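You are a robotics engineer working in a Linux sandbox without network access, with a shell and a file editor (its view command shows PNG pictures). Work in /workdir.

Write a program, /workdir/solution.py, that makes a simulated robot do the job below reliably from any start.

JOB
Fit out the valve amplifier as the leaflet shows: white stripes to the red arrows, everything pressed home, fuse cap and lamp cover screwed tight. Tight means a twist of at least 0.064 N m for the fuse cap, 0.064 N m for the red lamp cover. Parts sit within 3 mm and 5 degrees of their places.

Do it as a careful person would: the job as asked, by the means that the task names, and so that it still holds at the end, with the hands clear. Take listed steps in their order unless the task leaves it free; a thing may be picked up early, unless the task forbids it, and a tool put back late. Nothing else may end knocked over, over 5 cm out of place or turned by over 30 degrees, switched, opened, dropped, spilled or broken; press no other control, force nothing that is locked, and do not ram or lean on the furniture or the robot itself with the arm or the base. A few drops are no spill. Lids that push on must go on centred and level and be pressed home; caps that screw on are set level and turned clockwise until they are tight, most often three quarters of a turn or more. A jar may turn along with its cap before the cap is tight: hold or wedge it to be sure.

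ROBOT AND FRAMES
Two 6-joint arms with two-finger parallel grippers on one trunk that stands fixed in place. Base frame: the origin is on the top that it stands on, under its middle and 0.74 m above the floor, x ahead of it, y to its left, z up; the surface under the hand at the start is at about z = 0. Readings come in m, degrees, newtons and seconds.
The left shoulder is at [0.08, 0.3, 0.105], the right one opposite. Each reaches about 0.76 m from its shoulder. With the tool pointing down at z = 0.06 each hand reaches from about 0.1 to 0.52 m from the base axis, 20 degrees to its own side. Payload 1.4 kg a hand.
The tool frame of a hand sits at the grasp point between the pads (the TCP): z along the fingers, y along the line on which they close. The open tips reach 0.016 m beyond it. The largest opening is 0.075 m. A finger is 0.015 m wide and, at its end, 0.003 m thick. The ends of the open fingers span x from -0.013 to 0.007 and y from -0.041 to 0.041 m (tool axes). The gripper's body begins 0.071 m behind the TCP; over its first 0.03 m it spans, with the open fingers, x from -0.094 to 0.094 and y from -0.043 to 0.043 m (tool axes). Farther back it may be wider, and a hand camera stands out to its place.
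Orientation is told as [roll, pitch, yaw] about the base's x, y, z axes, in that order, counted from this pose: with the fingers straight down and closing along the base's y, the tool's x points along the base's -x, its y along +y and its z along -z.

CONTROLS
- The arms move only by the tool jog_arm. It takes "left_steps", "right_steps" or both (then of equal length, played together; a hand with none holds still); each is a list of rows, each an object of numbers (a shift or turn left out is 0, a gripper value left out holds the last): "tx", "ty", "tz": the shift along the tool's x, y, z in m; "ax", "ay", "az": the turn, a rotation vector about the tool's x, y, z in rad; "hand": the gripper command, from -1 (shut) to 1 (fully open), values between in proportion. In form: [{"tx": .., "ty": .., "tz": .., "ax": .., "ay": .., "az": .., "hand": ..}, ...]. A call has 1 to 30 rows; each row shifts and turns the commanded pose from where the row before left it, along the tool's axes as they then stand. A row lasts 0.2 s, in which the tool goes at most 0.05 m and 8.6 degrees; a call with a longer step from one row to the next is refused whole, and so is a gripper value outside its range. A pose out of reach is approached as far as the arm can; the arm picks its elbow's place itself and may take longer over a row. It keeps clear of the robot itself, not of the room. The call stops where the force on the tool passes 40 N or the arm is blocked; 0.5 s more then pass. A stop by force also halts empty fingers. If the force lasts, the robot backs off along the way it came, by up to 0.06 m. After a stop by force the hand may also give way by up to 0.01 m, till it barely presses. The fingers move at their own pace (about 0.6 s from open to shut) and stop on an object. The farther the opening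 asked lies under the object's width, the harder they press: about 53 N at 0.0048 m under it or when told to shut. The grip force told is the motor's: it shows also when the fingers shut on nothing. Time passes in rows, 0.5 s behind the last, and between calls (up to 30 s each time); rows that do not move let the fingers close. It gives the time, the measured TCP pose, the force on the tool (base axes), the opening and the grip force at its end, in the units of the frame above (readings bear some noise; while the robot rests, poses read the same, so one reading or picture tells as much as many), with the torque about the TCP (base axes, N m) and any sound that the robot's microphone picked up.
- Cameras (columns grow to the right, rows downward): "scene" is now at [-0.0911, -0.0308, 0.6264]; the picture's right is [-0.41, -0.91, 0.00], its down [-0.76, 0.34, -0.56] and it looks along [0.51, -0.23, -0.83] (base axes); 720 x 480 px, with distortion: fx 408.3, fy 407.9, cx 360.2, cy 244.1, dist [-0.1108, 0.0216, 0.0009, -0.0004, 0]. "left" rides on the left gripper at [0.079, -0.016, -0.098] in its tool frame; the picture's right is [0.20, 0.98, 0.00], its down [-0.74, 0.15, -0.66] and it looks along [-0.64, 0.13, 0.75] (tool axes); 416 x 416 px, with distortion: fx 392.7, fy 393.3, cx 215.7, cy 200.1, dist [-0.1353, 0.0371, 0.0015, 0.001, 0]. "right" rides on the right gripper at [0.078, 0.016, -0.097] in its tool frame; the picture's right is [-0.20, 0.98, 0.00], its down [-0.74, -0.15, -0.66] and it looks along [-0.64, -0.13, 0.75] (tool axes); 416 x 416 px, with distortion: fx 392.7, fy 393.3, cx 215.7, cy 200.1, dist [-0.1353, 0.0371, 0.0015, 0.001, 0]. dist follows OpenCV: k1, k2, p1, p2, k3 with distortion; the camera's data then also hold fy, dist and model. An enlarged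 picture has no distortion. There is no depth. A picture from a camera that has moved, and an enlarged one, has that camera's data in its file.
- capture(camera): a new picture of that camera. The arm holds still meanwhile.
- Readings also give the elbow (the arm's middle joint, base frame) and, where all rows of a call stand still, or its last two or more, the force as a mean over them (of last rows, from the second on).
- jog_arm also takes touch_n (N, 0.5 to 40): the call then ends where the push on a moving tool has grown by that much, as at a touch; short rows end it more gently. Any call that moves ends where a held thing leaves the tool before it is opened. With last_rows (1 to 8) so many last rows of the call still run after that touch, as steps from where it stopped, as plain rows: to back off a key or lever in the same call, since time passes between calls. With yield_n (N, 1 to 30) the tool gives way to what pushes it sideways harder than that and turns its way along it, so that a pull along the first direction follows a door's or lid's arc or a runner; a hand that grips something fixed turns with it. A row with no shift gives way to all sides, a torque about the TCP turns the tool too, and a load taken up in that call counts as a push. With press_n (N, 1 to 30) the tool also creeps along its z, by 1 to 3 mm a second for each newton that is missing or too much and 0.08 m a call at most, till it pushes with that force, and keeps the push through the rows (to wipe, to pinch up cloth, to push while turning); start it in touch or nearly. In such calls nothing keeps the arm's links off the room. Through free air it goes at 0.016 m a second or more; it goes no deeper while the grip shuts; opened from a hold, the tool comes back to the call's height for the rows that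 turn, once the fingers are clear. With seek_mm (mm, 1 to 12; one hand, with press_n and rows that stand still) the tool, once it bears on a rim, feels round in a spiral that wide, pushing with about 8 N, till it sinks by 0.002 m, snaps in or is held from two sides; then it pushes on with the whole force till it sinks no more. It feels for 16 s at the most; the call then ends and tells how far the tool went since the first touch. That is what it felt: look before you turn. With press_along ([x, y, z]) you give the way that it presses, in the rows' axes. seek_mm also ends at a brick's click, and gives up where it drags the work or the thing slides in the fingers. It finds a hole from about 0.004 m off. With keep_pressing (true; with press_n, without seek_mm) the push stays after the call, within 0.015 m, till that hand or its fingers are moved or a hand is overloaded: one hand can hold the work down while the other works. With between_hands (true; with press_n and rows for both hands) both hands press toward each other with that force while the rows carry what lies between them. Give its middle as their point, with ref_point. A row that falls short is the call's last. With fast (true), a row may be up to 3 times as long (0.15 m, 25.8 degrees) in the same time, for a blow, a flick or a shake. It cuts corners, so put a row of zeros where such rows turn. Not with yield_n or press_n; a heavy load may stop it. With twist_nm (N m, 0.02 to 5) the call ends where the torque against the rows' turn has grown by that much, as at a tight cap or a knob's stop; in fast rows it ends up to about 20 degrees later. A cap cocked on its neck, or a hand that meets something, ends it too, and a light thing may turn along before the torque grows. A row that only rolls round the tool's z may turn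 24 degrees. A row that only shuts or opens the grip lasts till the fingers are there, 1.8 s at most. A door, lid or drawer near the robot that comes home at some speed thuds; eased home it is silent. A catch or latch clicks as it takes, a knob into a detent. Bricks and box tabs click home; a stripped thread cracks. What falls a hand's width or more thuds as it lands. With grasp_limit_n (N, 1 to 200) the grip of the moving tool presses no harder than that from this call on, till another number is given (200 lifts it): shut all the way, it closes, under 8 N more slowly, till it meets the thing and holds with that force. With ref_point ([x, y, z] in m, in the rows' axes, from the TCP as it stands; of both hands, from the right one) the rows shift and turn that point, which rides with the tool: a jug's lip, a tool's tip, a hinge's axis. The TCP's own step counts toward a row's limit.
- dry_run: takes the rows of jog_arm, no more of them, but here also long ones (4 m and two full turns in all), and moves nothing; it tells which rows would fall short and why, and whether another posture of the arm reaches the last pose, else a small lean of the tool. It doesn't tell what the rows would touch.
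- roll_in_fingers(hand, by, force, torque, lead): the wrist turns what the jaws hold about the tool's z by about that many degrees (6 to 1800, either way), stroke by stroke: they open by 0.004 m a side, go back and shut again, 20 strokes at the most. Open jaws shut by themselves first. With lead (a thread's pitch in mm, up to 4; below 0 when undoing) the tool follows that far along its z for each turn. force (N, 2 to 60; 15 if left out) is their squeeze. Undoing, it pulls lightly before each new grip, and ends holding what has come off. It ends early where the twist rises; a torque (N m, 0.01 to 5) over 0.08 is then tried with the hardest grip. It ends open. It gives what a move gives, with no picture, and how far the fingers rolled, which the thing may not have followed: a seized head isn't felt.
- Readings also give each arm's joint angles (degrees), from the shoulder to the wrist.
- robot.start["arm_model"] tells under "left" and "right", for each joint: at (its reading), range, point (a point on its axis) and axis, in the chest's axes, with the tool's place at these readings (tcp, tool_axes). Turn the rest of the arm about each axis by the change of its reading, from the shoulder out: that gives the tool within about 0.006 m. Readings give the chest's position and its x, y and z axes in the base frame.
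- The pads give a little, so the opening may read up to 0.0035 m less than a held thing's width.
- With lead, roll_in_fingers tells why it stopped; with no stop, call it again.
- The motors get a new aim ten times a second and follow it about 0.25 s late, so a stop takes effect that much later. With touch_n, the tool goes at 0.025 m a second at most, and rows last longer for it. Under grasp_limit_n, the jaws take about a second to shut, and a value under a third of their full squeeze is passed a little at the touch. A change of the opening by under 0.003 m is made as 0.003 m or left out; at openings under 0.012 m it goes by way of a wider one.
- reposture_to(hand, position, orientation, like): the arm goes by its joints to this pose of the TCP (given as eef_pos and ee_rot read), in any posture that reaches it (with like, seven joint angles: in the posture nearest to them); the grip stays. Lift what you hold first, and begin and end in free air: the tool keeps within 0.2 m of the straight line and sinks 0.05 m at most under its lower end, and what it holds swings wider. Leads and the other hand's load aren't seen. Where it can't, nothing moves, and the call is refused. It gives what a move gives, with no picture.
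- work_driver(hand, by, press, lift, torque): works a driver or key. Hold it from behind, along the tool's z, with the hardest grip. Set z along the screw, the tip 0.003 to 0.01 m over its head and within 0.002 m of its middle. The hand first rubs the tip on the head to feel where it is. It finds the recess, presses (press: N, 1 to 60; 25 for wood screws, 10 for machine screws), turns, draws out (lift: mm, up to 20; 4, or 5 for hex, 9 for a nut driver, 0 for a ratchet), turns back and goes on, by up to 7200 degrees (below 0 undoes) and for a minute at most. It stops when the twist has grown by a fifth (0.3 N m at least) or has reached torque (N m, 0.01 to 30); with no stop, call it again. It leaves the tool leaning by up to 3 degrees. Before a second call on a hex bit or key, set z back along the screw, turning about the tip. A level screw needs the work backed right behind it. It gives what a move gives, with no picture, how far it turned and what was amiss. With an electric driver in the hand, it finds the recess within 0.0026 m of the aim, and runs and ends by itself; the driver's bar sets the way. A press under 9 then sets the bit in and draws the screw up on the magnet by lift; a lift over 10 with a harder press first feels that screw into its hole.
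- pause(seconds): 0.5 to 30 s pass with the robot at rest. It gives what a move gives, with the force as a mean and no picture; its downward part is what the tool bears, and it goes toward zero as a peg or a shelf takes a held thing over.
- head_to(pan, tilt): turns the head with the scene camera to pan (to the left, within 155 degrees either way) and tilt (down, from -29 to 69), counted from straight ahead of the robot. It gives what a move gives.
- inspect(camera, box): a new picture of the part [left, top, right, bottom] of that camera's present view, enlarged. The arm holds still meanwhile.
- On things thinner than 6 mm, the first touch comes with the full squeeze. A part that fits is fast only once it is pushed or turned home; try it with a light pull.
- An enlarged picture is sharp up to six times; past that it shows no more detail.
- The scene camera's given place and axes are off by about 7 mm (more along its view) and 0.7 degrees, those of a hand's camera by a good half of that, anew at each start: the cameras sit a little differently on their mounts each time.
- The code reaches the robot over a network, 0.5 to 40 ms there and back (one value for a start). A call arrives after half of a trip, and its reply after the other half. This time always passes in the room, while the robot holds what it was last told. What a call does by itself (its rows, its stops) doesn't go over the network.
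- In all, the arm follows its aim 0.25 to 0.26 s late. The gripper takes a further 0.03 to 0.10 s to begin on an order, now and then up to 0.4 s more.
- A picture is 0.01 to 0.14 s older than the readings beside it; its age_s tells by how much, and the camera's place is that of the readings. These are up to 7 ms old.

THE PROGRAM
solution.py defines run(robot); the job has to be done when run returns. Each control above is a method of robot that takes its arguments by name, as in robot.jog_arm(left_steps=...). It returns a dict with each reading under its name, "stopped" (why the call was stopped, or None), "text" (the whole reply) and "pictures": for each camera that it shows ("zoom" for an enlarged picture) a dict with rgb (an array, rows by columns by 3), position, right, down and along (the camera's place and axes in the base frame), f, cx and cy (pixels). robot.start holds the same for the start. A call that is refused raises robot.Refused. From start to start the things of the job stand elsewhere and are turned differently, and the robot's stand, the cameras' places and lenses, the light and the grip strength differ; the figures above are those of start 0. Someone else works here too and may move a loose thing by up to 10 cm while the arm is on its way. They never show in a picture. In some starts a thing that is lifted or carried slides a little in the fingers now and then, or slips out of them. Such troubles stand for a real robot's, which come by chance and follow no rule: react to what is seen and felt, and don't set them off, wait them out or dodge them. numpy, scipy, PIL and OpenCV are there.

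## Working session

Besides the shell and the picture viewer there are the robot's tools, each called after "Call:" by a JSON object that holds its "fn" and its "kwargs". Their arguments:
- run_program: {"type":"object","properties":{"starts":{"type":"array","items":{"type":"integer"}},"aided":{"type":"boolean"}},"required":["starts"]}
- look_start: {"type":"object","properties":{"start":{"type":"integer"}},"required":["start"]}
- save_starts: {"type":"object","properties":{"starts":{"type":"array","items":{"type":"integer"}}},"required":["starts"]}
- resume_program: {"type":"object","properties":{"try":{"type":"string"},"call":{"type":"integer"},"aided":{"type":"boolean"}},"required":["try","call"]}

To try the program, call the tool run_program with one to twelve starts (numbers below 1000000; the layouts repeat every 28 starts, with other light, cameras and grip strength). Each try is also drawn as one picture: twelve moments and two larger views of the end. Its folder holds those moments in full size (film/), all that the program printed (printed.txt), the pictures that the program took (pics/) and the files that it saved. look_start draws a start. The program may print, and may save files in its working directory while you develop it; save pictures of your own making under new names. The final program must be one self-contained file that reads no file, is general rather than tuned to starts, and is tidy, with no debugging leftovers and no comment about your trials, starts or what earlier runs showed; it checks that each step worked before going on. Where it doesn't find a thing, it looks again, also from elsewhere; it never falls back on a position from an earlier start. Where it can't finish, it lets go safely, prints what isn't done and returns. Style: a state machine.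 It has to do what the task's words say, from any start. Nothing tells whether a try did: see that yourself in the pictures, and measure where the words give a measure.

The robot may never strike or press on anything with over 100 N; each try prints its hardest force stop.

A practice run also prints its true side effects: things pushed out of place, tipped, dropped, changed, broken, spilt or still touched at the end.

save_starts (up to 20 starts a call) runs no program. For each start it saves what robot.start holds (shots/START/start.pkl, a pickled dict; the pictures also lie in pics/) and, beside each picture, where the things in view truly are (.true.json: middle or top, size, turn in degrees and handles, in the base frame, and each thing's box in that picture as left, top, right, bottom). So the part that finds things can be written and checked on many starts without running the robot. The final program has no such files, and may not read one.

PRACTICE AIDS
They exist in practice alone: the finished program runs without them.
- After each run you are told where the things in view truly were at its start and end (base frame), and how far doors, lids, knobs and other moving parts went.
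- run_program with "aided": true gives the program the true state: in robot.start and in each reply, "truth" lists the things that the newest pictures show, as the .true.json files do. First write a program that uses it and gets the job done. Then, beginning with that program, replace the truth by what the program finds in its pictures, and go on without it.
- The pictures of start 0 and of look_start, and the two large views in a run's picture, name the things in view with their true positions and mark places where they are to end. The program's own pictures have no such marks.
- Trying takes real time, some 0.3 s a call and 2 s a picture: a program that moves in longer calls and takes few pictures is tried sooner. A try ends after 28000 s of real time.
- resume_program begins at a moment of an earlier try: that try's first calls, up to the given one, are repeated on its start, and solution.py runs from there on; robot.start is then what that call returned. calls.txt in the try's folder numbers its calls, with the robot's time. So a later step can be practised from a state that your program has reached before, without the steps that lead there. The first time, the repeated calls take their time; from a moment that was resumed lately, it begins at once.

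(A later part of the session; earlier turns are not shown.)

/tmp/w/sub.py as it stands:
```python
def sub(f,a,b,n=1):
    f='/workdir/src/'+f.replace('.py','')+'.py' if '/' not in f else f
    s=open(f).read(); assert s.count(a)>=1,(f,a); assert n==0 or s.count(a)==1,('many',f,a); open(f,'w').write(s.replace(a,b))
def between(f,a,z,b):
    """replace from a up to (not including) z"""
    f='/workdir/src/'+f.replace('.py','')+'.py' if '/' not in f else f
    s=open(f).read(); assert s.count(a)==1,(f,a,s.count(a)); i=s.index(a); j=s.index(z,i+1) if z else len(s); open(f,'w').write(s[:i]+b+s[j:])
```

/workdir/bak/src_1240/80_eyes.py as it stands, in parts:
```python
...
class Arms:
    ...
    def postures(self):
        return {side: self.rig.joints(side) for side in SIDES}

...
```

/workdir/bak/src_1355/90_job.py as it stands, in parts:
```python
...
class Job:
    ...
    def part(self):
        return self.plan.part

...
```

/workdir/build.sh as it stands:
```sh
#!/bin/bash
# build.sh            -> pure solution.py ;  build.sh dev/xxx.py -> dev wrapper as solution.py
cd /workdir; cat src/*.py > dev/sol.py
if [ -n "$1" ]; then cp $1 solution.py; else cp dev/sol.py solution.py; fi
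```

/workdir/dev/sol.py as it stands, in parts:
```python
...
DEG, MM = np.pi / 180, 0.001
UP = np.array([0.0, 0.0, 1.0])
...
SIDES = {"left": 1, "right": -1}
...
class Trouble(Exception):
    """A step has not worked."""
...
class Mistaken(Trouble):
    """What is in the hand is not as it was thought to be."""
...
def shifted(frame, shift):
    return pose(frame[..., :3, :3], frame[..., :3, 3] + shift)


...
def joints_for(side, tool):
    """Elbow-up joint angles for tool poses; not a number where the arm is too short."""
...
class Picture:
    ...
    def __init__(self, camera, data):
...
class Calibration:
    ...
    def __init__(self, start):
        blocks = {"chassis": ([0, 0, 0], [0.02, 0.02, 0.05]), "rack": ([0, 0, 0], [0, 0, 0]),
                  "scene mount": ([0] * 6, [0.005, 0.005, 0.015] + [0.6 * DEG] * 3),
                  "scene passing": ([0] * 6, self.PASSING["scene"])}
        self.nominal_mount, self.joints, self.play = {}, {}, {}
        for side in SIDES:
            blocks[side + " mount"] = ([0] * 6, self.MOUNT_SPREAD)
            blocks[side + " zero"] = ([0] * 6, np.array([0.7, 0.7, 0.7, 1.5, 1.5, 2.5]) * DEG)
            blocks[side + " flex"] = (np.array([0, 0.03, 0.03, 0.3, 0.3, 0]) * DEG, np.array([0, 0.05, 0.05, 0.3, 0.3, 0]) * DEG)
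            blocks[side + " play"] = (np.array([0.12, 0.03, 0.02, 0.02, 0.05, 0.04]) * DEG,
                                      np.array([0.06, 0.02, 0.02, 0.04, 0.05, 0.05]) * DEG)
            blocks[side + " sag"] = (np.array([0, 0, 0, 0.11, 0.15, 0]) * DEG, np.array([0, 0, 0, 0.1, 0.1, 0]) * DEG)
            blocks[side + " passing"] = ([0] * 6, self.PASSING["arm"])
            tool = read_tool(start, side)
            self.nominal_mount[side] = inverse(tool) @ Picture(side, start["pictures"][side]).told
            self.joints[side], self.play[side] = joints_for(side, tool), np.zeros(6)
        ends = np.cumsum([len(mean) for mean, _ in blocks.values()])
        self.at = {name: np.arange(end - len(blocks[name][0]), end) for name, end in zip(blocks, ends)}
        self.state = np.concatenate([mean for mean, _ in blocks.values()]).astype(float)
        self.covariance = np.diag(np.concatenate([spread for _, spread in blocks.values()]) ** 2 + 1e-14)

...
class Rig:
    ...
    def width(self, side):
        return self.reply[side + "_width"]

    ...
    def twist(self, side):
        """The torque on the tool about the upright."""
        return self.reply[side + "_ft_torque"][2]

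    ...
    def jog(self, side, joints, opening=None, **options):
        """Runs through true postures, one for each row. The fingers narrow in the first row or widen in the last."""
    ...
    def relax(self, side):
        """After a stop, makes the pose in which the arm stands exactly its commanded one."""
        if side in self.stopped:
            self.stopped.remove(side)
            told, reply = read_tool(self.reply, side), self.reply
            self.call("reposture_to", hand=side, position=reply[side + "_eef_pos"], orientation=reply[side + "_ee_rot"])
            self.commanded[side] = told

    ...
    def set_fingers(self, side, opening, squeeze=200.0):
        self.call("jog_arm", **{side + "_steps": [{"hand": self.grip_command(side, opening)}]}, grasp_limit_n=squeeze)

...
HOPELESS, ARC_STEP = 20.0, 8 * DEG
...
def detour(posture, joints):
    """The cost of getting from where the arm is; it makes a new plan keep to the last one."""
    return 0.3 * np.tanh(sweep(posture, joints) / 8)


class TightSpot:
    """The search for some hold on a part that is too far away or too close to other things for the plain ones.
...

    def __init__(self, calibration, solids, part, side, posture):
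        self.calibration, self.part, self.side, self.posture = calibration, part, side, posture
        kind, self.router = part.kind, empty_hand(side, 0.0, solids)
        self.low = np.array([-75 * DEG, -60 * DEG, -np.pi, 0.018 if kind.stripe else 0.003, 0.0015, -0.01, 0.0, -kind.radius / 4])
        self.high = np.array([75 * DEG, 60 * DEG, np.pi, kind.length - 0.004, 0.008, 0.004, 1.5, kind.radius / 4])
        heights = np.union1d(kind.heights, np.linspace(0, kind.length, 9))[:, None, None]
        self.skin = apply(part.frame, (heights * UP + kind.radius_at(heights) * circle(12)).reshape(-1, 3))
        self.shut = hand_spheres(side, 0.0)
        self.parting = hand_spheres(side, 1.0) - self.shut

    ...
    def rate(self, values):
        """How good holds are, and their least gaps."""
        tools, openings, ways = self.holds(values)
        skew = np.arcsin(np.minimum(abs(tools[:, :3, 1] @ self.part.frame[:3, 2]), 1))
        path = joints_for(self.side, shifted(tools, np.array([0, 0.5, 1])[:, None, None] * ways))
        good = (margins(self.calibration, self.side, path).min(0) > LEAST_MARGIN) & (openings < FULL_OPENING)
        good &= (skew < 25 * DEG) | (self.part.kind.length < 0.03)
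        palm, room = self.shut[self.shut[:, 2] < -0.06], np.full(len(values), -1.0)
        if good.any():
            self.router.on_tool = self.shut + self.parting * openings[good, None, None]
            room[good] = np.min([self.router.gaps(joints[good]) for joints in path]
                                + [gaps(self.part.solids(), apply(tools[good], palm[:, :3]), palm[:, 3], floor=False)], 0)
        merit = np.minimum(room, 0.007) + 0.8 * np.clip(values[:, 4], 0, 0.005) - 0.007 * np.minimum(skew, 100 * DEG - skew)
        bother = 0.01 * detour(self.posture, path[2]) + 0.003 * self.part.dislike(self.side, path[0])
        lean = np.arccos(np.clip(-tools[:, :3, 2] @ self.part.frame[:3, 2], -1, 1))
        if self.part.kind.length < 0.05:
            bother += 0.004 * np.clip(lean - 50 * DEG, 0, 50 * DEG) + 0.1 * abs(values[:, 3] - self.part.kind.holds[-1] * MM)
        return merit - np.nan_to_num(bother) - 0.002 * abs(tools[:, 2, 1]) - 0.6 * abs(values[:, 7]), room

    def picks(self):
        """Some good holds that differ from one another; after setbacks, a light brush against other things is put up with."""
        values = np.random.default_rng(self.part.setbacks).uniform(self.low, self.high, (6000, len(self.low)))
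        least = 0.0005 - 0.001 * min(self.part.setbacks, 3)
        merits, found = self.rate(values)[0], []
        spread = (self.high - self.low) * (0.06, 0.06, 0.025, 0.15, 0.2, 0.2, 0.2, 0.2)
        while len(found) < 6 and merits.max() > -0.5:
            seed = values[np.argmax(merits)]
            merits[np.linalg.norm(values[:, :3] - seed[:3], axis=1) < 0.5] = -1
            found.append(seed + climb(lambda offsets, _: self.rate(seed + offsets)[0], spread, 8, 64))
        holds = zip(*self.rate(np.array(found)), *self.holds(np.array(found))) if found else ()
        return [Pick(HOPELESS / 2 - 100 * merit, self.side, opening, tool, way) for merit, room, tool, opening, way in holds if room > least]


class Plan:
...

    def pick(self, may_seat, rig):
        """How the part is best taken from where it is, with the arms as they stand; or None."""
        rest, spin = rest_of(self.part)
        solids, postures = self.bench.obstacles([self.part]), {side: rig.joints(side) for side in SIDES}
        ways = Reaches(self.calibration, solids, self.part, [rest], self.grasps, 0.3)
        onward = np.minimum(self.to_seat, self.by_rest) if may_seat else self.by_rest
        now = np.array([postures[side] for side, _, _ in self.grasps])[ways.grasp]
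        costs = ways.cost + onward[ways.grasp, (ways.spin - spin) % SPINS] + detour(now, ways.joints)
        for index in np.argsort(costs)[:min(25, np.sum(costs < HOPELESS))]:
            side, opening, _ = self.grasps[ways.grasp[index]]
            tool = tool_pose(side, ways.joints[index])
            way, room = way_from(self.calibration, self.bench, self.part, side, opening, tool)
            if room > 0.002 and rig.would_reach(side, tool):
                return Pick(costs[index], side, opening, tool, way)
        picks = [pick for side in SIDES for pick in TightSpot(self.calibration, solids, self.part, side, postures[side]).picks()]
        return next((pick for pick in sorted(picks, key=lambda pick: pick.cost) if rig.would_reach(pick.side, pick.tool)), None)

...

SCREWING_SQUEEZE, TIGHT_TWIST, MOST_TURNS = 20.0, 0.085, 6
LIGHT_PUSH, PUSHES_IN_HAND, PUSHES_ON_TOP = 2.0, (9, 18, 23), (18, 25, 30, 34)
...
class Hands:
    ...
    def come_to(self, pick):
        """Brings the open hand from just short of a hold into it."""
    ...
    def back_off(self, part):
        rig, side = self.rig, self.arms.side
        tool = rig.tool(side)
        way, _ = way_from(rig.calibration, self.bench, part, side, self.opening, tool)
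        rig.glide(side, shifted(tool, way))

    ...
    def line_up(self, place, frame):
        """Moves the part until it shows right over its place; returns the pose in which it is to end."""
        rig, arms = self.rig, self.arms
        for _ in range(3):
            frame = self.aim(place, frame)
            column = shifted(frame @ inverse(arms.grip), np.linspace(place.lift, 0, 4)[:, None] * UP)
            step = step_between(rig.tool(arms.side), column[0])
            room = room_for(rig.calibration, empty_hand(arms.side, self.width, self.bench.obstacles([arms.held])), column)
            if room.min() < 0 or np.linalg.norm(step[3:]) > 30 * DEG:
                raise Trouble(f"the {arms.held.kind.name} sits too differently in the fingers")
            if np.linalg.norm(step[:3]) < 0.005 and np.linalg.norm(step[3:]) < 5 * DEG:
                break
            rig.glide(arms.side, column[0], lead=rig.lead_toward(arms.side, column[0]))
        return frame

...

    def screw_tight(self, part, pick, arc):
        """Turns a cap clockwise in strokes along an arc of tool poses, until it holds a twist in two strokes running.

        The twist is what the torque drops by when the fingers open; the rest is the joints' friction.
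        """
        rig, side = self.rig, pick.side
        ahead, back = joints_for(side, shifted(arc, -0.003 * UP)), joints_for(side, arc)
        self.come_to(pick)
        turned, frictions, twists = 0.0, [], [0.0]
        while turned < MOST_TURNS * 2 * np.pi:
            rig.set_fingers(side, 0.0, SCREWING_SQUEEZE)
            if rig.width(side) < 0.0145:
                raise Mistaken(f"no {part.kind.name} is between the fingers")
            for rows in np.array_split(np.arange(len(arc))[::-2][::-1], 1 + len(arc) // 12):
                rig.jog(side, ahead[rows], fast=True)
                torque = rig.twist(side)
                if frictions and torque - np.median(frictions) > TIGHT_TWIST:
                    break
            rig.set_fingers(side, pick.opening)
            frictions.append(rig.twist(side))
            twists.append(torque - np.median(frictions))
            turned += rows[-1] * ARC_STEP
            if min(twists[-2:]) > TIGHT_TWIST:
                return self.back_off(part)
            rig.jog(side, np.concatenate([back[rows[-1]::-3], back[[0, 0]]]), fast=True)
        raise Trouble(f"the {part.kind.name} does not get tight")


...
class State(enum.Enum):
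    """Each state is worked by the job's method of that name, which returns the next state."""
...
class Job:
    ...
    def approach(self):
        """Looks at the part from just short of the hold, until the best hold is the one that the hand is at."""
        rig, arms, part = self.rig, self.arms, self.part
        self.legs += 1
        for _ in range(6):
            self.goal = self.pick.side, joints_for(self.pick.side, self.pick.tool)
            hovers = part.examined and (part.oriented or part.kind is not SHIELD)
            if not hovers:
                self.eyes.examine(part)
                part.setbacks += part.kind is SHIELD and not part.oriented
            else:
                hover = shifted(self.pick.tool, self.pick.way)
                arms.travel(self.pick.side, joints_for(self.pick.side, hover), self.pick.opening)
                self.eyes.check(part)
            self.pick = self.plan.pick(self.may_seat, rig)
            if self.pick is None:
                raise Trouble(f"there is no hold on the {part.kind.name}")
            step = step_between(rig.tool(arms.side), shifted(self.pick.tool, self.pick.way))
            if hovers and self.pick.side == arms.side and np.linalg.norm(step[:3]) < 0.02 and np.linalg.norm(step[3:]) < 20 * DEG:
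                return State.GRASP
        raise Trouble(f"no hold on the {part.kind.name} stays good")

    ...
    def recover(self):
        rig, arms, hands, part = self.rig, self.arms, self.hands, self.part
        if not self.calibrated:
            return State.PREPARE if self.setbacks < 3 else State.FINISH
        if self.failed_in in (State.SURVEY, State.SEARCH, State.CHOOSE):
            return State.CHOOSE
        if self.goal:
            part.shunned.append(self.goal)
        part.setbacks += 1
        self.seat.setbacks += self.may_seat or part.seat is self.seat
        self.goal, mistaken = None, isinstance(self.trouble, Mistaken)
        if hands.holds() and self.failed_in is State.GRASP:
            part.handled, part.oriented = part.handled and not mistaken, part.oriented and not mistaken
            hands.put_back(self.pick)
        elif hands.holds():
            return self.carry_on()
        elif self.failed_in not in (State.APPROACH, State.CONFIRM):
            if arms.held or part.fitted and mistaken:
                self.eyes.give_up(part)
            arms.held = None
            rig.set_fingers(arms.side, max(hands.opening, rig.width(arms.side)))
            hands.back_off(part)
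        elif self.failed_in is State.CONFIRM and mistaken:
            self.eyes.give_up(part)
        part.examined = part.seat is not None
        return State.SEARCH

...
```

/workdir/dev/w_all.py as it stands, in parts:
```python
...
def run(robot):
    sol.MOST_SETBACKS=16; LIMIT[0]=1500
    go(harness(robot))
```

```bash
cd /tmp/w; cat > e3.py <<'E'
from sub import *
sub('85_hands','SCREWING_SQUEEZE, TIGHT_TWIST, MOST_TURNS = 20.0, 0.085, 6','SCREWING_SQUEEZE, TIGHT_TWIST, THREAD_ANGLE = 40.0, 0.17, 3.1 * 360 * DEG')
between('85_hands','    def screw_tight(self',None,'''    def twist_after(self, side, postures):
        """Turns what the fingers hold; returns the torque that this takes, which is endless where they skid round it."""
        try:
            self.rig.jog(side, postures, fast=True)
        except Trouble:
            if "left the tool" in str(self.rig.reply["stopped"]):
                return np.inf
            raise
        return self.rig.twist(side)

    def screw_tight(self, part, pick, arc):
        """Turns a cap clockwise in strokes along an arc of tool poses, till its thread is used up and it is tight twice running.

        The twist that counts as tight is the one asked for and the friction of the wrist on top.
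        """
        rig, side = self.rig, pick.side
        ahead, back = joints_for(side, shifted(arc, -0.003 * UP)), joints_for(side, arc)
        self.come_to(pick)
        turned, twists = 0.0, []
        while turned < 2 * THREAD_ANGLE:
            rig.set_fingers(side, 0.0, SCREWING_SQUEEZE)
            if rig.width(side) < 0.0135:
                raise Mistaken(f"no {part.kind.name} is between the fingers")
            for rows in np.array_split(np.arange(len(arc))[::-2][::-1], 1 + len(arc) // 12):
                twists.append(self.twist_after(side, ahead[rows]))
            turned += (len(arc) - 1) * ARC_STEP
            rig.set_fingers(side, pick.opening)
            rig.relax(side)
            if turned > THREAD_ANGLE and min(twists[-2:]) > TIGHT_TWIST:
                return self.back_off(part)
            rig.jog(side, np.concatenate([back[::-3], back[[0, 0]]]), fast=True)
        raise Trouble(f"the {part.kind.name} does not get tight")
''')
sub('85_hands','if room.min() < 0 or','if room.min() < -0.0015 or')
sub('70_plan','''    def pick(self, may_seat, rig):
        """How the part is best taken from where it is, with the arms as they stand; or None."""''','''    def pick(self, may_seat, rig, haste=1):
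        """How the part is best taken from where it is, or None; the more haste, the nearer to where the arms stand."""''')
sub('70_plan','+ detour(now, ways.joints)','+ haste * detour(now, ways.joints)')
sub('70_plan','''TightSpot(self.calibration, solids, self.part, side, postures[side]).picks()''','''TightSpot(self.calibration, solids, self.part, side, postures[side], haste).picks()''')
sub('70_plan','''    def __init__(self, calibration, solids, part, side, posture):
        self.calibration, self.part, self.side, self.posture = calibration, part, side, posture''','''    def __init__(self, calibration, solids, part, side, posture, haste):
        self.calibration, self.part, self.side, self.posture, self.haste = calibration, part, side, posture, haste''')
sub('70_plan','bother = 0.01 * detour(','bother = 0.01 * self.haste * detour(')
sub('70_plan','''        merits, found = self.rate(values)[0], []
''','''        merits, found = self.rate(values)[0], []
''')
sub('90_job','''        for _ in range(6):
            self.goal =''','''        for looks in range(1, 8):
            self.goal =''')
sub('90_job','self.pick = self.plan.pick(self.may_seat, rig)','self.pick = self.plan.pick(self.may_seat, rig, max(looks - 1, 1))')
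sub('90_job','''        if not self.calibrated:
            return State.PREPARE if''','''        for side in SIDES:
            rig.relax(side)
        if not self.calibrated:
            return State.PREPARE if''')
E
python e3.py; cd /workdir; cat dev/w_all.py; sed -i 's/LIMIT\[0\]=1500/LIMIT[0]=2200/; s/MOST_SETBACKS=16/MOST_SETBACKS=20/' dev/w_all.py; ./build.sh dev/w_all.py; cd dev; python -c "import sol"; cp -r ../src ../bak/src_$(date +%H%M)
```

```text
import sys; sys.path.insert(0,'/workdir/dev')
from wrap import *
def run(robot):
    sol.MOST_SETBACKS=16; LIMIT[0]=1500
    go(harness(robot))
```

Call:
{"fn": "run_program", "kwargs": {"starts": [3,5,6,7], "aided": true}}

```text
start 3: the program ran to its end; ended at 2159 s after 1545 calls; force stops 0; side effects: none; picture: runs/028_start3/film.png
truly, at the start (base frame, m): white fuse middle [0.26, -0.547, 0.024], turned -90.0 degrees; tall valve middle [0.106, 0.072, 0.015], turned -155.0 degrees; tall valve middle [0.482, -0.093, 0.018], turned -125.0 degrees; rectifier valve middle [0.099, -0.116, 0.017], turned -66.0 degrees; blue capacitor middle [0.467, -0.244, 0.016], turned 149.0 degrees; blue capacitor middle [0.293, 0.099, 0.017], turned -101.0 degrees; short valve middle [0.204, -0.108, 0.014], turned -11.0 degrees; short valve middle [0.191, -0.36, 0.014], turned -99.0 degrees; short valve middle [0.611, 0.027, 0.014], turned 152.0 degrees; valve shield middle [0.466, -0.567, 0.026], turned -160.0 degrees; valve shield middle [0.608, -0.597, 0.018], turned -132.0 degrees; valve shield middle [0.06, -0.503, 0.018], turned 128.0 degrees; fuse cap middle [0.211, -0.724, 0.009], turned 178.0 degrees; cream knob middle [0.525, -0.541, 0.009], turned -136.0 degrees; cream knob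 middle [0.442, -0.614, 0.017], turned 119.0 degrees; cream knob middle [0.4, -0.648, 0.017], turned -3.0 degrees
truly, at the end (base frame, m): tall valve middle [0.403, -0.182, 0.095], turned -91.0 degrees; tall valve middle [0.403, -0.244, 0.095], turned -91.0 degrees; rectifier valve middle [0.403, -0.31, 0.1], turned -91.0 degrees; blue capacitor middle [0.339, -0.34, 0.086], turned -89.0 degrees; blue capacitor middle [0.339, -0.402, 0.086], turned -90.0 degrees; short valve middle [0.339, -0.142, 0.083], turned -89.0 degrees; short valve middle [0.339, -0.266, 0.083], turned -90.0 degrees; short valve middle [0.339, -0.204, 0.083], turned -91.0 degrees; valve shield middle [0.339, -0.204, 0.09], turned 25.0 degrees; valve shield middle [0.339, -0.266, 0.09], turned -37.0 degrees; valve shield middle [0.339, -0.142, 0.09], turned 122.0 degrees; fuse cap middle [0.277, -0.364, 0.084], turned -77.0 degrees; red lamp cover middle [0.277, -0.426, 0.076], turned 84.0 degrees; cream knob middle [0.277, -0.128, 0.068], turned -45.0 degrees; cream knob middle [0.277, -0.232, 0.068], turned 103.0 degrees; cream knob middle [0.114, -0.375, 0.009], turned -25.0 degrees
grasp: a pose is out of the left arm's reach
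insert: the stripe of the tall valve does not show
insert: the stripe of the blue capacitor does not show
insert: the stripe of the short valve does not show
insert: the pilot bulb does not go home
insert: the pilot bulb does not go home
approach: the red lamp cover does not show from above the hold
approach: there is no hold on the cream knob
approach: no cream knob shows where it was expected
approach: no cream knob shows where it was expected
Not done: step 8, a cream knob.

start 5: the program ran to its end; ended at 1982 s after 1514 calls; force stops 0; side effects: none; picture: runs/028_start5/film.png
truly, at the start (base frame, m): pilot bulb middle [0.286, -0.493, 0.021], turned -128.0 degrees; tall valve middle [0.425, 0.078, 0.017], turned 157.0 degrees; tall valve middle [0.164, 0.035, 0.015], turned -37.0 degrees; rectifier valve middle [0.122, -0.035, 0.017], turned -109.0 degrees; blue capacitor middle [0.025, 0.109, 0.017], turned 66.0 degrees; blue capacitor middle [0.521, 0.143, 0.017], turned 162.0 degrees; short valve middle [0.43, -0.094, 0.014], turned 165.0 degrees; short valve middle [0.133, 0.219, 0.014], turned 1.0 degrees; short valve middle [0.145, -0.178, 0.014], turned 89.0 degrees; valve shield middle [0.05, -0.154, 0.018], turned -47.0 degrees; valve shield middle [0.528, -0.408, 0.018], turned -93.0 degrees; valve shield middle [0.433, -0.235, 0.018], turned 59.0 degrees; red lamp cover middle [0.284, -0.392, 0.017], turned 103.0 degrees; cream knob middle [0.26, -0.599, 0.009], turned -32.0 degrees; cream knob middle [0.336, -0.45, 0.017], turned 179.0 degrees; cream knob middle [0.378, -0.573, 0.009], turned -67.0 degrees
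truly, at the end (base frame, m): pilot bulb middle [0.227, -0.276, 0.07], turned -21.0 degrees; tall valve middle [0.353, -0.094, 0.095], turned -90.0 degrees; tall valve middle [0.353, -0.032, 0.095], turned -89.0 degrees; rectifier valve middle [0.353, -0.16, 0.1], turned -91.0 degrees; blue capacitor middle [0.289, -0.252, 0.086], turned -89.0 degrees; blue capacitor middle [0.289, -0.19, 0.086], turned -90.0 degrees; short valve middle [0.289, 0.008, 0.083], turned -91.0 degrees; short valve middle [0.289, -0.116, 0.083], turned -89.0 degrees; short valve middle [0.289, -0.054, 0.083], turned -91.0 degrees; valve shield middle [0.289, 0.008, 0.09], turned -121.0 degrees; valve shield middle [0.289, -0.054, 0.09], turned 40.0 degrees; valve shield middle [0.289, -0.116, 0.09], turned -18.0 degrees; fuse cap middle [0.227, -0.214, 0.084], turned -5.0 degrees; red lamp cover middle [0.227, -0.276, 0.076], turned 117.0 degrees; cream knob middle [0.227, -0.134, 0.068], turned 61.0 degrees; cream knob middle [0.227, -0.03, 0.068], turned -134.0 degrees
insert: the stripe of the tall valve does not show
approach: the rectifier valve does not show from above the hold
insert: the stripe of the rectifier valve does not show
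insert: the stripe of the short valve does not show
insert: the white fuse does not go in

start 6: the program ran to its end; ended at 1883 s after 1376 calls; force stops 1, the hardest at 40 N; side effects: none; picture: runs/028_start6/film.png
truly, at the start (base frame, m): white fuse middle [0.268, -0.538, 0.024], turned -90.0 degrees; pilot bulb middle [0.434, -0.58, 0.021], turned -157.0 degrees; tall valve middle [0.161, -0.134, 0.015], turned -167.0 degrees; tall valve middle [0.385, -0.032, 0.058], turned -91.0 degrees; rectifier valve middle [0.386, 0.03, 0.063], turned -91.0 degrees; blue capacitor middle [0.483, -0.253, 0.017], turned -47.0 degrees; blue capacitor middle [0.13, -0.017, 0.017], turned -107.0 degrees; short valve middle [0.551, 0.014, 0.014], turned -53.0 degrees; short valve middle [0.134, -0.232, 0.014], turned -10.0 degrees; short valve middle [0.211, -0.229, 0.014], turned 105.0 degrees; valve shield middle [0.395, -0.675, 0.021], turned -139.0 degrees; valve shield middle [0.157, -0.481, 0.018], turned 146.0 degrees; valve shield middle [0.536, -0.576, 0.018], turned -63.0 degrees; fuse cap middle [0.483, -0.529, 0.017], turned 174.0 degrees; cream knob middle [0.388, -0.565, 0.017], turned -76.0 degrees; cream knob middle [0.071, -0.488, 0.009], turned -134.0 degrees
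truly, at the end (base frame, m): tall valve middle [0.403, -0.244, 0.095], turned -90.0 degrees; tall valve middle [0.403, -0.182, 0.095], turned -91.0 degrees; rectifier valve middle [0.403, -0.31, 0.1], turned -91.0 degrees; blue capacitor middle [0.339, -0.34, 0.086], turned -90.0 degrees; blue capacitor middle [0.339, -0.402, 0.086], turned -90.0 degrees; short valve middle [0.339, -0.142, 0.083], turned -89.0 degrees; short valve middle [0.339, -0.266, 0.083], turned -90.0 degrees; short valve middle [0.339, -0.204, 0.083], turned -89.0 degrees; valve shield middle [0.339, -0.204, 0.09], turned 31.0 degrees; valve shield middle [0.339, -0.142, 0.09], turned -120.0 degrees; valve shield middle [0.339, -0.266, 0.09], turned -29.0 degrees; fuse cap middle [0.277, -0.364, 0.084], turned -143.0 degrees; cream knob middle [0.277, -0.18, 0.068], turned -16.0 degrees; cream knob middle [0.277, -0.128, 0.068], turned 91.0 degrees; cream knob middle [0.277, -0.232, 0.068], turned 130.0 degrees; cream knob middle [0.277, -0.284, 0.068], turned 139.0 degrees
insert: the stripe of the blue capacitor does not show
insert: the stripe of the short valve does not show
approach: no fuse cap shows where it was expected
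grasp: the right arm has stopped: stopped in row 2 (right hand): the force on the tool passed its limit at 40 N (the readings are from after the stop); the commanded pose is now the measured one
set_down: the red lamp cover sits too differently in the fingers

start 7: the program ran to its end; ended at 1076 s after 721 calls; force stops 0; side effects: none; picture: runs/028_start7/film.png
truly, at the start (base frame, m): white fuse middle [0.268, -0.538, 0.024], turned -90.0 degrees; pilot bulb middle [0.273, -0.69, 0.013], turned 91.0 degrees; tall valve middle [0.329, 0.041, 0.058], turned -90.0 degrees; tall valve middle [0.179, -0.14, 0.015], turned -85.0 degrees; rectifier valve middle [0.391, 0.041, 0.063], turned -90.0 degrees; blue capacitor middle [0.485, -0.263, 0.017], turned -18.0 degrees; blue capacitor middle [0.593, 0.037, 0.017], turned 170.0 degrees; short valve middle [0.169, -0.384, 0.014], turned -121.0 degrees; short valve middle [0.1, -0.017, 0.014], turned -105.0 degrees; short valve middle [0.157, 0.112, 0.014], turned -153.0 degrees; valve shield middle [0.634, -0.62, 0.018], turned -87.0 degrees; valve shield middle [0.482, -0.7, 0.018], turned 22.0 degrees; valve shield middle [0.132, -0.484, 0.018], turned -10.0 degrees; red lamp cover middle [0.436, -0.531, 0.017], turned 97.0 degrees; cream knob middle [0.487, -0.376, 0.009], turned 0.0 degrees; cream knob middle [0.172, -0.686, 0.009], turned 101.0 degrees
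truly, at the end (base frame, m): tall valve middle [0.403, -0.182, 0.095], turned -90.0 degrees; tall valve middle [0.403, -0.244, 0.095], turned -91.0 degrees; rectifier valve middle [0.403, -0.31, 0.1], turned -89.0 degrees; blue capacitor middle [0.339, -0.402, 0.086], turned -90.0 degrees; blue capacitor middle [0.339, -0.34, 0.086], turned -89.0 degrees; short valve middle [0.339, -0.266, 0.083], turned -89.0 degrees; short valve middle [0.339, -0.204, 0.083], turned -89.0 degrees; short valve middle [0.339, -0.142, 0.083], turned -89.0 degrees; valve shield middle [0.339, -0.204, 0.09], turned -54.0 degrees; valve shield middle [0.339, -0.142, 0.09], turned -44.0 degrees; cream knob middle [0.172, -0.686, 0.009], turned 101.0 degrees
insert: the stripe of the short valve does not show
Not done: step 5, a valve shield.
Not done: step 6, a white fuse.
Not done: step 6, a pilot bulb.
Not done: step 7, a fuse cap.
Not done: step 7, a red lamp cover.
Not done: step 8, a cream knob.
Not done: step 8, a cream knob.
Not done: step 8, a cream knob.
Not done: step 8, a cream knob.
```

```bash
cd /workdir; ls; wc -l src/*; ls runs | tail -8; for s in 3 5 6 7; do echo "== $s"; grep -n -E "TROUBLE|not done|give|gave" runs/028_start$s/log.txt | cut -c1-220 | head -40; done
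```

```text
bak
build.sh
dev
mont.py
pics
runs
shots
solution.py
src
start0
   198 src/10_geometry.py
   347 src/20_calibration.py
   239 src/30_rig.py
   249 src/40_space.py
   351 src/50_parts.py
   403 src/60_vision.py
   207 src/65_edges.py
   363 src/70_plan.py
   340 src/80_eyes.py
   311 src/85_hands.py
   302 src/90_job.py
  3310 total
027_start12
027_start15
027_start16
027_start27
028_start3
028_start5
028_start6
028_start7
== 3
36: 166 TROUBLE in grasp : a pose is out of the left arm's reach
77: 248 TROUBLE in insert : the stripe of the tall valve does not show
310: 684 TROUBLE in insert : the stripe of the blue capacitor does not show
430: 919 TROUBLE in insert : the stripe of the short valve does not show
694:1474 TROUBLE in insert : the pilot bulb does not go home
704:1492 TROUBLE in insert : the pilot bulb does not go home
782:1679 TROUBLE in approach : the red lamp cover does not show from above the hold
911:1970 TROUBLE in approach : there is no hold on the cream knob
939:1992 TROUBLE in approach : no cream knob shows where it was expected
967:2077 TROUBLE in approach : no cream knob shows where it was expected
== 5
117: 320 TROUBLE in insert : the stripe of the tall valve does not show
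150: 375 TROUBLE in approach : the rectifier valve does not show from above the hold
201: 460 TROUBLE in insert : the stripe of the rectifier valve does not show
464: 938 TROUBLE in insert : the stripe of the short valve does not show
704:1409 TROUBLE in insert : the white fuse does not go in
== 6
206: 436 TROUBLE in insert : the stripe of the blue capacitor does not show
338: 692 TROUBLE in insert : the stripe of the short valve does not show
692:1421 TROUBLE in approach : no fuse cap shows where it was expected
739:1536 TROUBLE in grasp : the right arm has stopped: stopped in row 2 (right hand): the force on the tool passed its limit at 40 N (the readings are from after the stop); the commanded pose is now the measured one
775:1603 TROUBLE in set_down : the red lamp cover sits too differently in the fingers
== 7
313: 657 TROUBLE in insert : the stripe of the short valve does not show
```

```bash
cd /workdir; cat src/90_job.py
```

```text
# ----------------------------------------------------------------------------
# The job
# ----------------------------------------------------------------------------

MOST_SETBACKS, MOST_SETBACKS_OF_SEAT, MOST_LEGS = 60, 12, 110
MOST_STRIPE_ERROR = 4 * DEG


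class State(enum.Enum):
    """Each state is worked by the job's method of that name, which returns the next state."""

    PREPARE = "prepare"
    SURVEY = "survey"
    SEARCH = "search"
    CHOOSE = "choose"
    APPROACH = "approach"
    GRASP = "grasp"
    CARRY = "carry"
    SET_DOWN = "set_down"
    INSERT = "insert"
    CONFIRM = "confirm"
    PRESS = "press"
    SCREW = "screw"
    RECOVER = "recover"
    FINISH = "finish"
    DONE = "done"


class Job:
    def __init__(self, robot):
        self.rig, self.seats = Rig(robot), leaflet_seats()
        self.bench = self.arms = self.eyes = self.hands = None
        self.seat = self.part = self.plan = self.pick = self.place = self.frame = self.goal = None
        self.may_seat = self.calibrated = False
        self.failed_in = self.trouble = None
        self.setbacks = self.legs = self.rack_tries = self.seat_tries = 0

    def run(self):
        state = State.PREPARE
        while state is not State.DONE:
            try:
                state = getattr(self, state.value)()
            except Trouble as trouble:
                print(f"{state.value}: {trouble}")
                self.setbacks += 1
                if state is not State.RECOVER:
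                    self.failed_in, self.trouble = state, trouble
                state = State.RECOVER if self.setbacks < MOST_SETBACKS else State.FINISH

    def future_solids(self, seats):
        return [solid for seat in seats if not seat.done for solid in Part(seat.kind, seat.frame(self.bench.chassis)).solids()]

    def plan_for(self, part, seat):
        return Plan(self.rig.calibration, self.bench, part, [seat], self.future_solids(self.seats))

    # Getting to know the bench

    def prepare(self):
        rig = self.rig
        place = find_chassis(rig.lenses["scene"])
        for y in (0.0, -0.3, 0.3):
            place = place or find_chassis(rig.turn_head(np.array([0.35, y, 0.0])))
        if place is None:
            print("The chassis is nowhere to be seen.")
            return State.FINISH
        rig.calibration.place_chassis(*place)
        self.bench = Bench(rig.calibration.chassis)
        self.arms = Arms(rig, self.bench)
        self.eyes = Eyes(rig, self.bench, self.arms)
        self.hands = Hands(rig, self.bench, self.arms, self.eyes)
        self.arms.park_both()
        self.eyes.calibrate()
        self.calibrated = True
        return State.SURVEY

    def survey(self):
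        self.arms.park_both()
        self.eyes.survey()
        return State.SEARCH

    def search(self):
        wanted = any(self.bench.missing(seat.kind) for seat in self.seats if not seat.done)
        return State.SEARCH if wanted and self.eyes.search() else State.CHOOSE

    # Choosing what to do next

    def choose(self):
        open_seats = [seat for seat in self.seats if not seat.done]
        due = [seat for seat in open_seats if seat.step == open_seats[0].step and seat.setbacks < MOST_SETBACKS_OF_SEAT]
        if not due or self.legs > MOST_LEGS:
            return State.FINISH
        self.seat = min(due, key=lambda seat: (self.bench.part_in(seat) is None, seat.setbacks // 2))
        self.part = self.bench.part_in(self.seat)
        if self.part and self.part.fitted:
            return State.PRESS if self.seat.snaps else State.SCREW
        for part in self.bench.loose():
            if part.sure and not part.safe and self.gets_shut_in(part) and self.move_aside(part):
                return State.APPROACH
        parts = [self.part] if self.part else [part for part in self.bench.loose(self.seat.kind) if not part.seat]
        if not parts:
            self.seat.setbacks += 3
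            return State.SURVEY
        choices = []
        for part in parts:
            plan = self.plan_for(part, self.seat)
            pick = plan.pick(True, self.rig)
            if pick and pick.cost < HOPELESS:
                choices.append((pick.cost + part.setbacks + 5 * (not part.sure), plan, pick))
        if choices:
            _, self.plan, self.pick = min(choices, key=lambda choice: choice[0])
            self.part, self.may_seat = self.plan.part, True
            return State.APPROACH
        for thing in (self.seat, *parts):
            thing.setbacks += 1
        near = [(min(np.linalg.norm(other.middle - part.middle) for part in parts), other) for other in self.bench.loose()]
        for distance, other in sorted(near, key=lambda entry: entry[0]):
            if 0 < distance < 0.12 and self.move_aside(other):
                return State.APPROACH
        return State.CHOOSE

    def gets_shut_in(self, part):
        """Whether the parts that are fitted before this one would leave no good hold on it; it is asked only once."""
        own = [seat for seat in self.seats if seat.kind is part.kind and not seat.done]
        part.safe = True
        if not own:
            return False
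        before = self.future_solids([seat for seat in self.seats if seat.step <= own[0].step and own != [seat]])
        if gaps(before, part.middle[None] + 0.05 * UP, 0.09, floor=False) > 0.05:
            return False
        ways = Reaches(self.rig.calibration, self.bench.obstacles([part]) + before, part, [rest_of(part)[0]], grasps_of(part.kind), 0.3)
        return ways.cost.min(initial=np.inf) > 1.1

    def move_aside(self, part):
        """Plans to bring a part to a good rest before its turn; returns whether that can be done."""
        self.plan = self.plan_for(part, min((seat for seat in self.seats if seat.kind is part.kind), key=lambda seat: seat.done))
        self.part, self.may_seat = part, False
        self.pick = self.plan.pick(False, self.rig)
        return self.pick is not None and self.pick.cost < HOPELESS

    # One leg of a part's way

    def approach(self):
        """Looks at the part from just short of the hold, until the best hold is the one that the hand is at."""
        rig, arms, part = self.rig, self.arms, self.part
        self.legs += 1
        for looks in range(1, 8):
            self.goal = self.pick.side, joints_for(self.pick.side, self.pick.tool)
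            hovers = part.examined and (part.oriented or part.kind is not SHIELD)
            if not hovers:
                self.eyes.examine(part)
                part.setbacks += part.kind is SHIELD and not part.oriented
            else:
                hover = shifted(self.pick.tool, self.pick.way)
                arms.travel(self.pick.side, joints_for(self.pick.side, hover), self.pick.opening)
                self.eyes.check(part)
            self.pick = self.plan.pick(self.may_seat, rig, max(looks - 1, 1))
            if self.pick is None:
                raise Trouble(f"there is no hold on the {part.kind.name}")
            step = step_between(rig.tool(arms.side), shifted(self.pick.tool, self.pick.way))
            if hovers and self.pick.side == arms.side and np.linalg.norm(step[:3]) < 0.02 and np.linalg.norm(step[3:]) < 20 * DEG:
                return State.GRASP
        raise Trouble(f"no hold on the {part.kind.name} stays good")

    def grasp(self):
        self.hands.take(self.part, self.pick)
        self.hands.lift(self.part.depth)
        self.eyes.look_in_hand()
        self.rack_tries, self.seat_tries = 2, (2 if self.part.kind.stripe else 3) * self.may_seat
        return State.CARRY

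    def carry(self):
        arms = self.arms
        puts = self.plan.puts(arms.side, self.pick.opening, arms.grip, self.seat_tries > 0, self.rack_tries > 0)
        for self.place, self.frame in itertools.islice(puts, 12):
            self.goal = arms.side, joints_for(arms.side, self.frame @ inverse(arms.grip))
            for tool in self.hands.lookouts(self.place, self.frame):
                if arms.can_reach(joints_for(arms.side, tool)):
                    if isinstance(self.place, Hole):
                        self.eyes.look_at_rack(self.goal[1])
                        self.hands.make_sure_of_hold()
                    arms.travel(arms.side, joints_for(arms.side, tool))
                    return State.SET_DOWN if isinstance(self.place, Rest) else State.INSERT
        self.hands.put_back(self.pick)
        raise Trouble(f"there is no place for the {self.part.kind.name} as it was held")

    def set_down(self):
        self.hands.put_down(self.place, self.frame)
        return State.CHOOSE

    def insert(self):
        self.hands.insert(self.seat, self.frame)
        return State.CONFIRM

    # Making a part fast in its seat

    def confirm(self):
        """Sees whether the part sits as it should. One that is still to be pressed or screwed will be felt for."""
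        part, seat, latched = self.part, self.seat, self.rig.latches() > 0
        self.goal, seen = None, self.eyes.find_seated(part)
        if seen is None and part.kind in (FUSE, BULB):
            self.eyes.view(part)
            seen = self.eyes.find_seated(part)
            if seen is None:
                raise Mistaken(f"the {part.kind.name} does not show in its seat")
        if seen and seen.stripe_seen and not seat.redone:
            if abs(heading((inverse(seat.frame(self.bench.chassis)) @ seen.frame)[:3, 0])) > MOST_STRIPE_ERROR:
                part.frame, part.fitted, seat.redone = along_axis(UP, part.frame[:3, 3], seen.frame[:3, 0]), False, True
                raise Trouble(f"the stripe of the {part.kind.name} is off the arrow")
        part.fitted, seat.done = True, latched if seat.snaps else part.kind in (FUSE, BULB)
        return State.CHOOSE

    def hover_at(self, pick):
        """Brings the hand to just short of a hold on the seated part; returns how far that shows from where it was expected."""
        part = self.part
        if pick is None:
            raise Trouble(f"there is no room to make the {part.kind.name} fast")
        part.shunned.append((pick.side, joints_for(pick.side, pick.tool)))
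        self.arms.travel(pick.side, joints_for(pick.side, shifted(pick.tool, pick.way)), pick.opening)
        seen = self.eyes.find_seated(part)
        shift = (seen.middle - part.middle) * (1, 1, 0) if seen else 0 * UP
        pick.tool = shifted(pick.tool, shift)
        return shift

    def press(self):
        pick = pressing_hold(self.rig.calibration, self.bench, self.part)
        self.hover_at(pick)
        self.hands.press_on_top(self.part, pick)
        if self.rig.latches() < 1:
            self.part.fitted = False
            raise Trouble(f"the {self.part.kind.name} does not snap home")
        return State.CONFIRM

    def screw(self):
        pick, arc = turning_hold(self.rig.calibration, self.bench, self.part)
        shift = self.hover_at(pick)
        self.hands.screw_tight(self.part, pick, shifted(arc, shift))
        self.seat.done = True
        return State.CHOOSE

    # When something has not worked

    def recover(self):
        rig, arms, hands, part = self.rig, self.arms, self.hands, self.part
        for side in SIDES:
            rig.relax(side)
        if not self.calibrated:
            return State.PREPARE if self.setbacks < 3 else State.FINISH
        if self.failed_in in (State.SURVEY, State.SEARCH, State.CHOOSE):
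            return State.CHOOSE
        if self.goal:
            part.shunned.append(self.goal)
        part.setbacks += 1
        self.seat.setbacks += self.may_seat or part.seat is self.seat
        self.goal, mistaken = None, isinstance(self.trouble, Mistaken)
        if hands.holds() and self.failed_in is State.GRASP:
            part.handled, part.oriented = part.handled and not mistaken, part.oriented and not mistaken
            hands.put_back(self.pick)
        elif hands.holds():
            return self.carry_on()
        elif self.failed_in not in (State.APPROACH, State.CONFIRM):
            if arms.held or part.fitted and mistaken:
                self.eyes.give_up(part)
            arms.held = None
            rig.set_fingers(arms.side, max(hands.opening, rig.width(arms.side)))
            hands.back_off(part)
        elif self.failed_in is State.CONFIRM and mistaken:
            self.eyes.give_up(part)
        part.examined = part.seat is not None
        return State.SEARCH

    def carry_on(self):
        """Takes the held part off the place where it has failed, to try there anew or somewhere else."""
        failed_in, self.failed_in = self.failed_in, State.CARRY
        if failed_in in (State.SET_DOWN, State.INSERT):
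            self.rack_tries -= failed_in is State.SET_DOWN
            self.seat_tries -= failed_in is State.INSERT
            self.hands.lift(max(self.frame[2, 3] + self.place.lift - self.hands.foot()[2], 0.002))
            if failed_in is State.INSERT and self.part.kind is SHIELD and self.rig.latches() < 0:
                self.rig.heard, self.seat_tries = "", 0
                next(seat for seat in self.seats if seat.place == self.seat.place).done = False
        return State.CARRY

    def finish(self):
        try:
            if self.hands and self.hands.holds():
                self.seat_tries = self.rack_tries = 0
                self.carry()
                self.set_down()
            if self.arms:
                self.arms.park_both()
        except Trouble as trouble:
            print(f"finish: {trouble}")
        for seat in self.seats:
            if not seat.done:
                print(f"Not done: step {seat.step}, a {seat.kind.name}.")
        return State.DONE


def run(robot):
    Job(robot).run()
```

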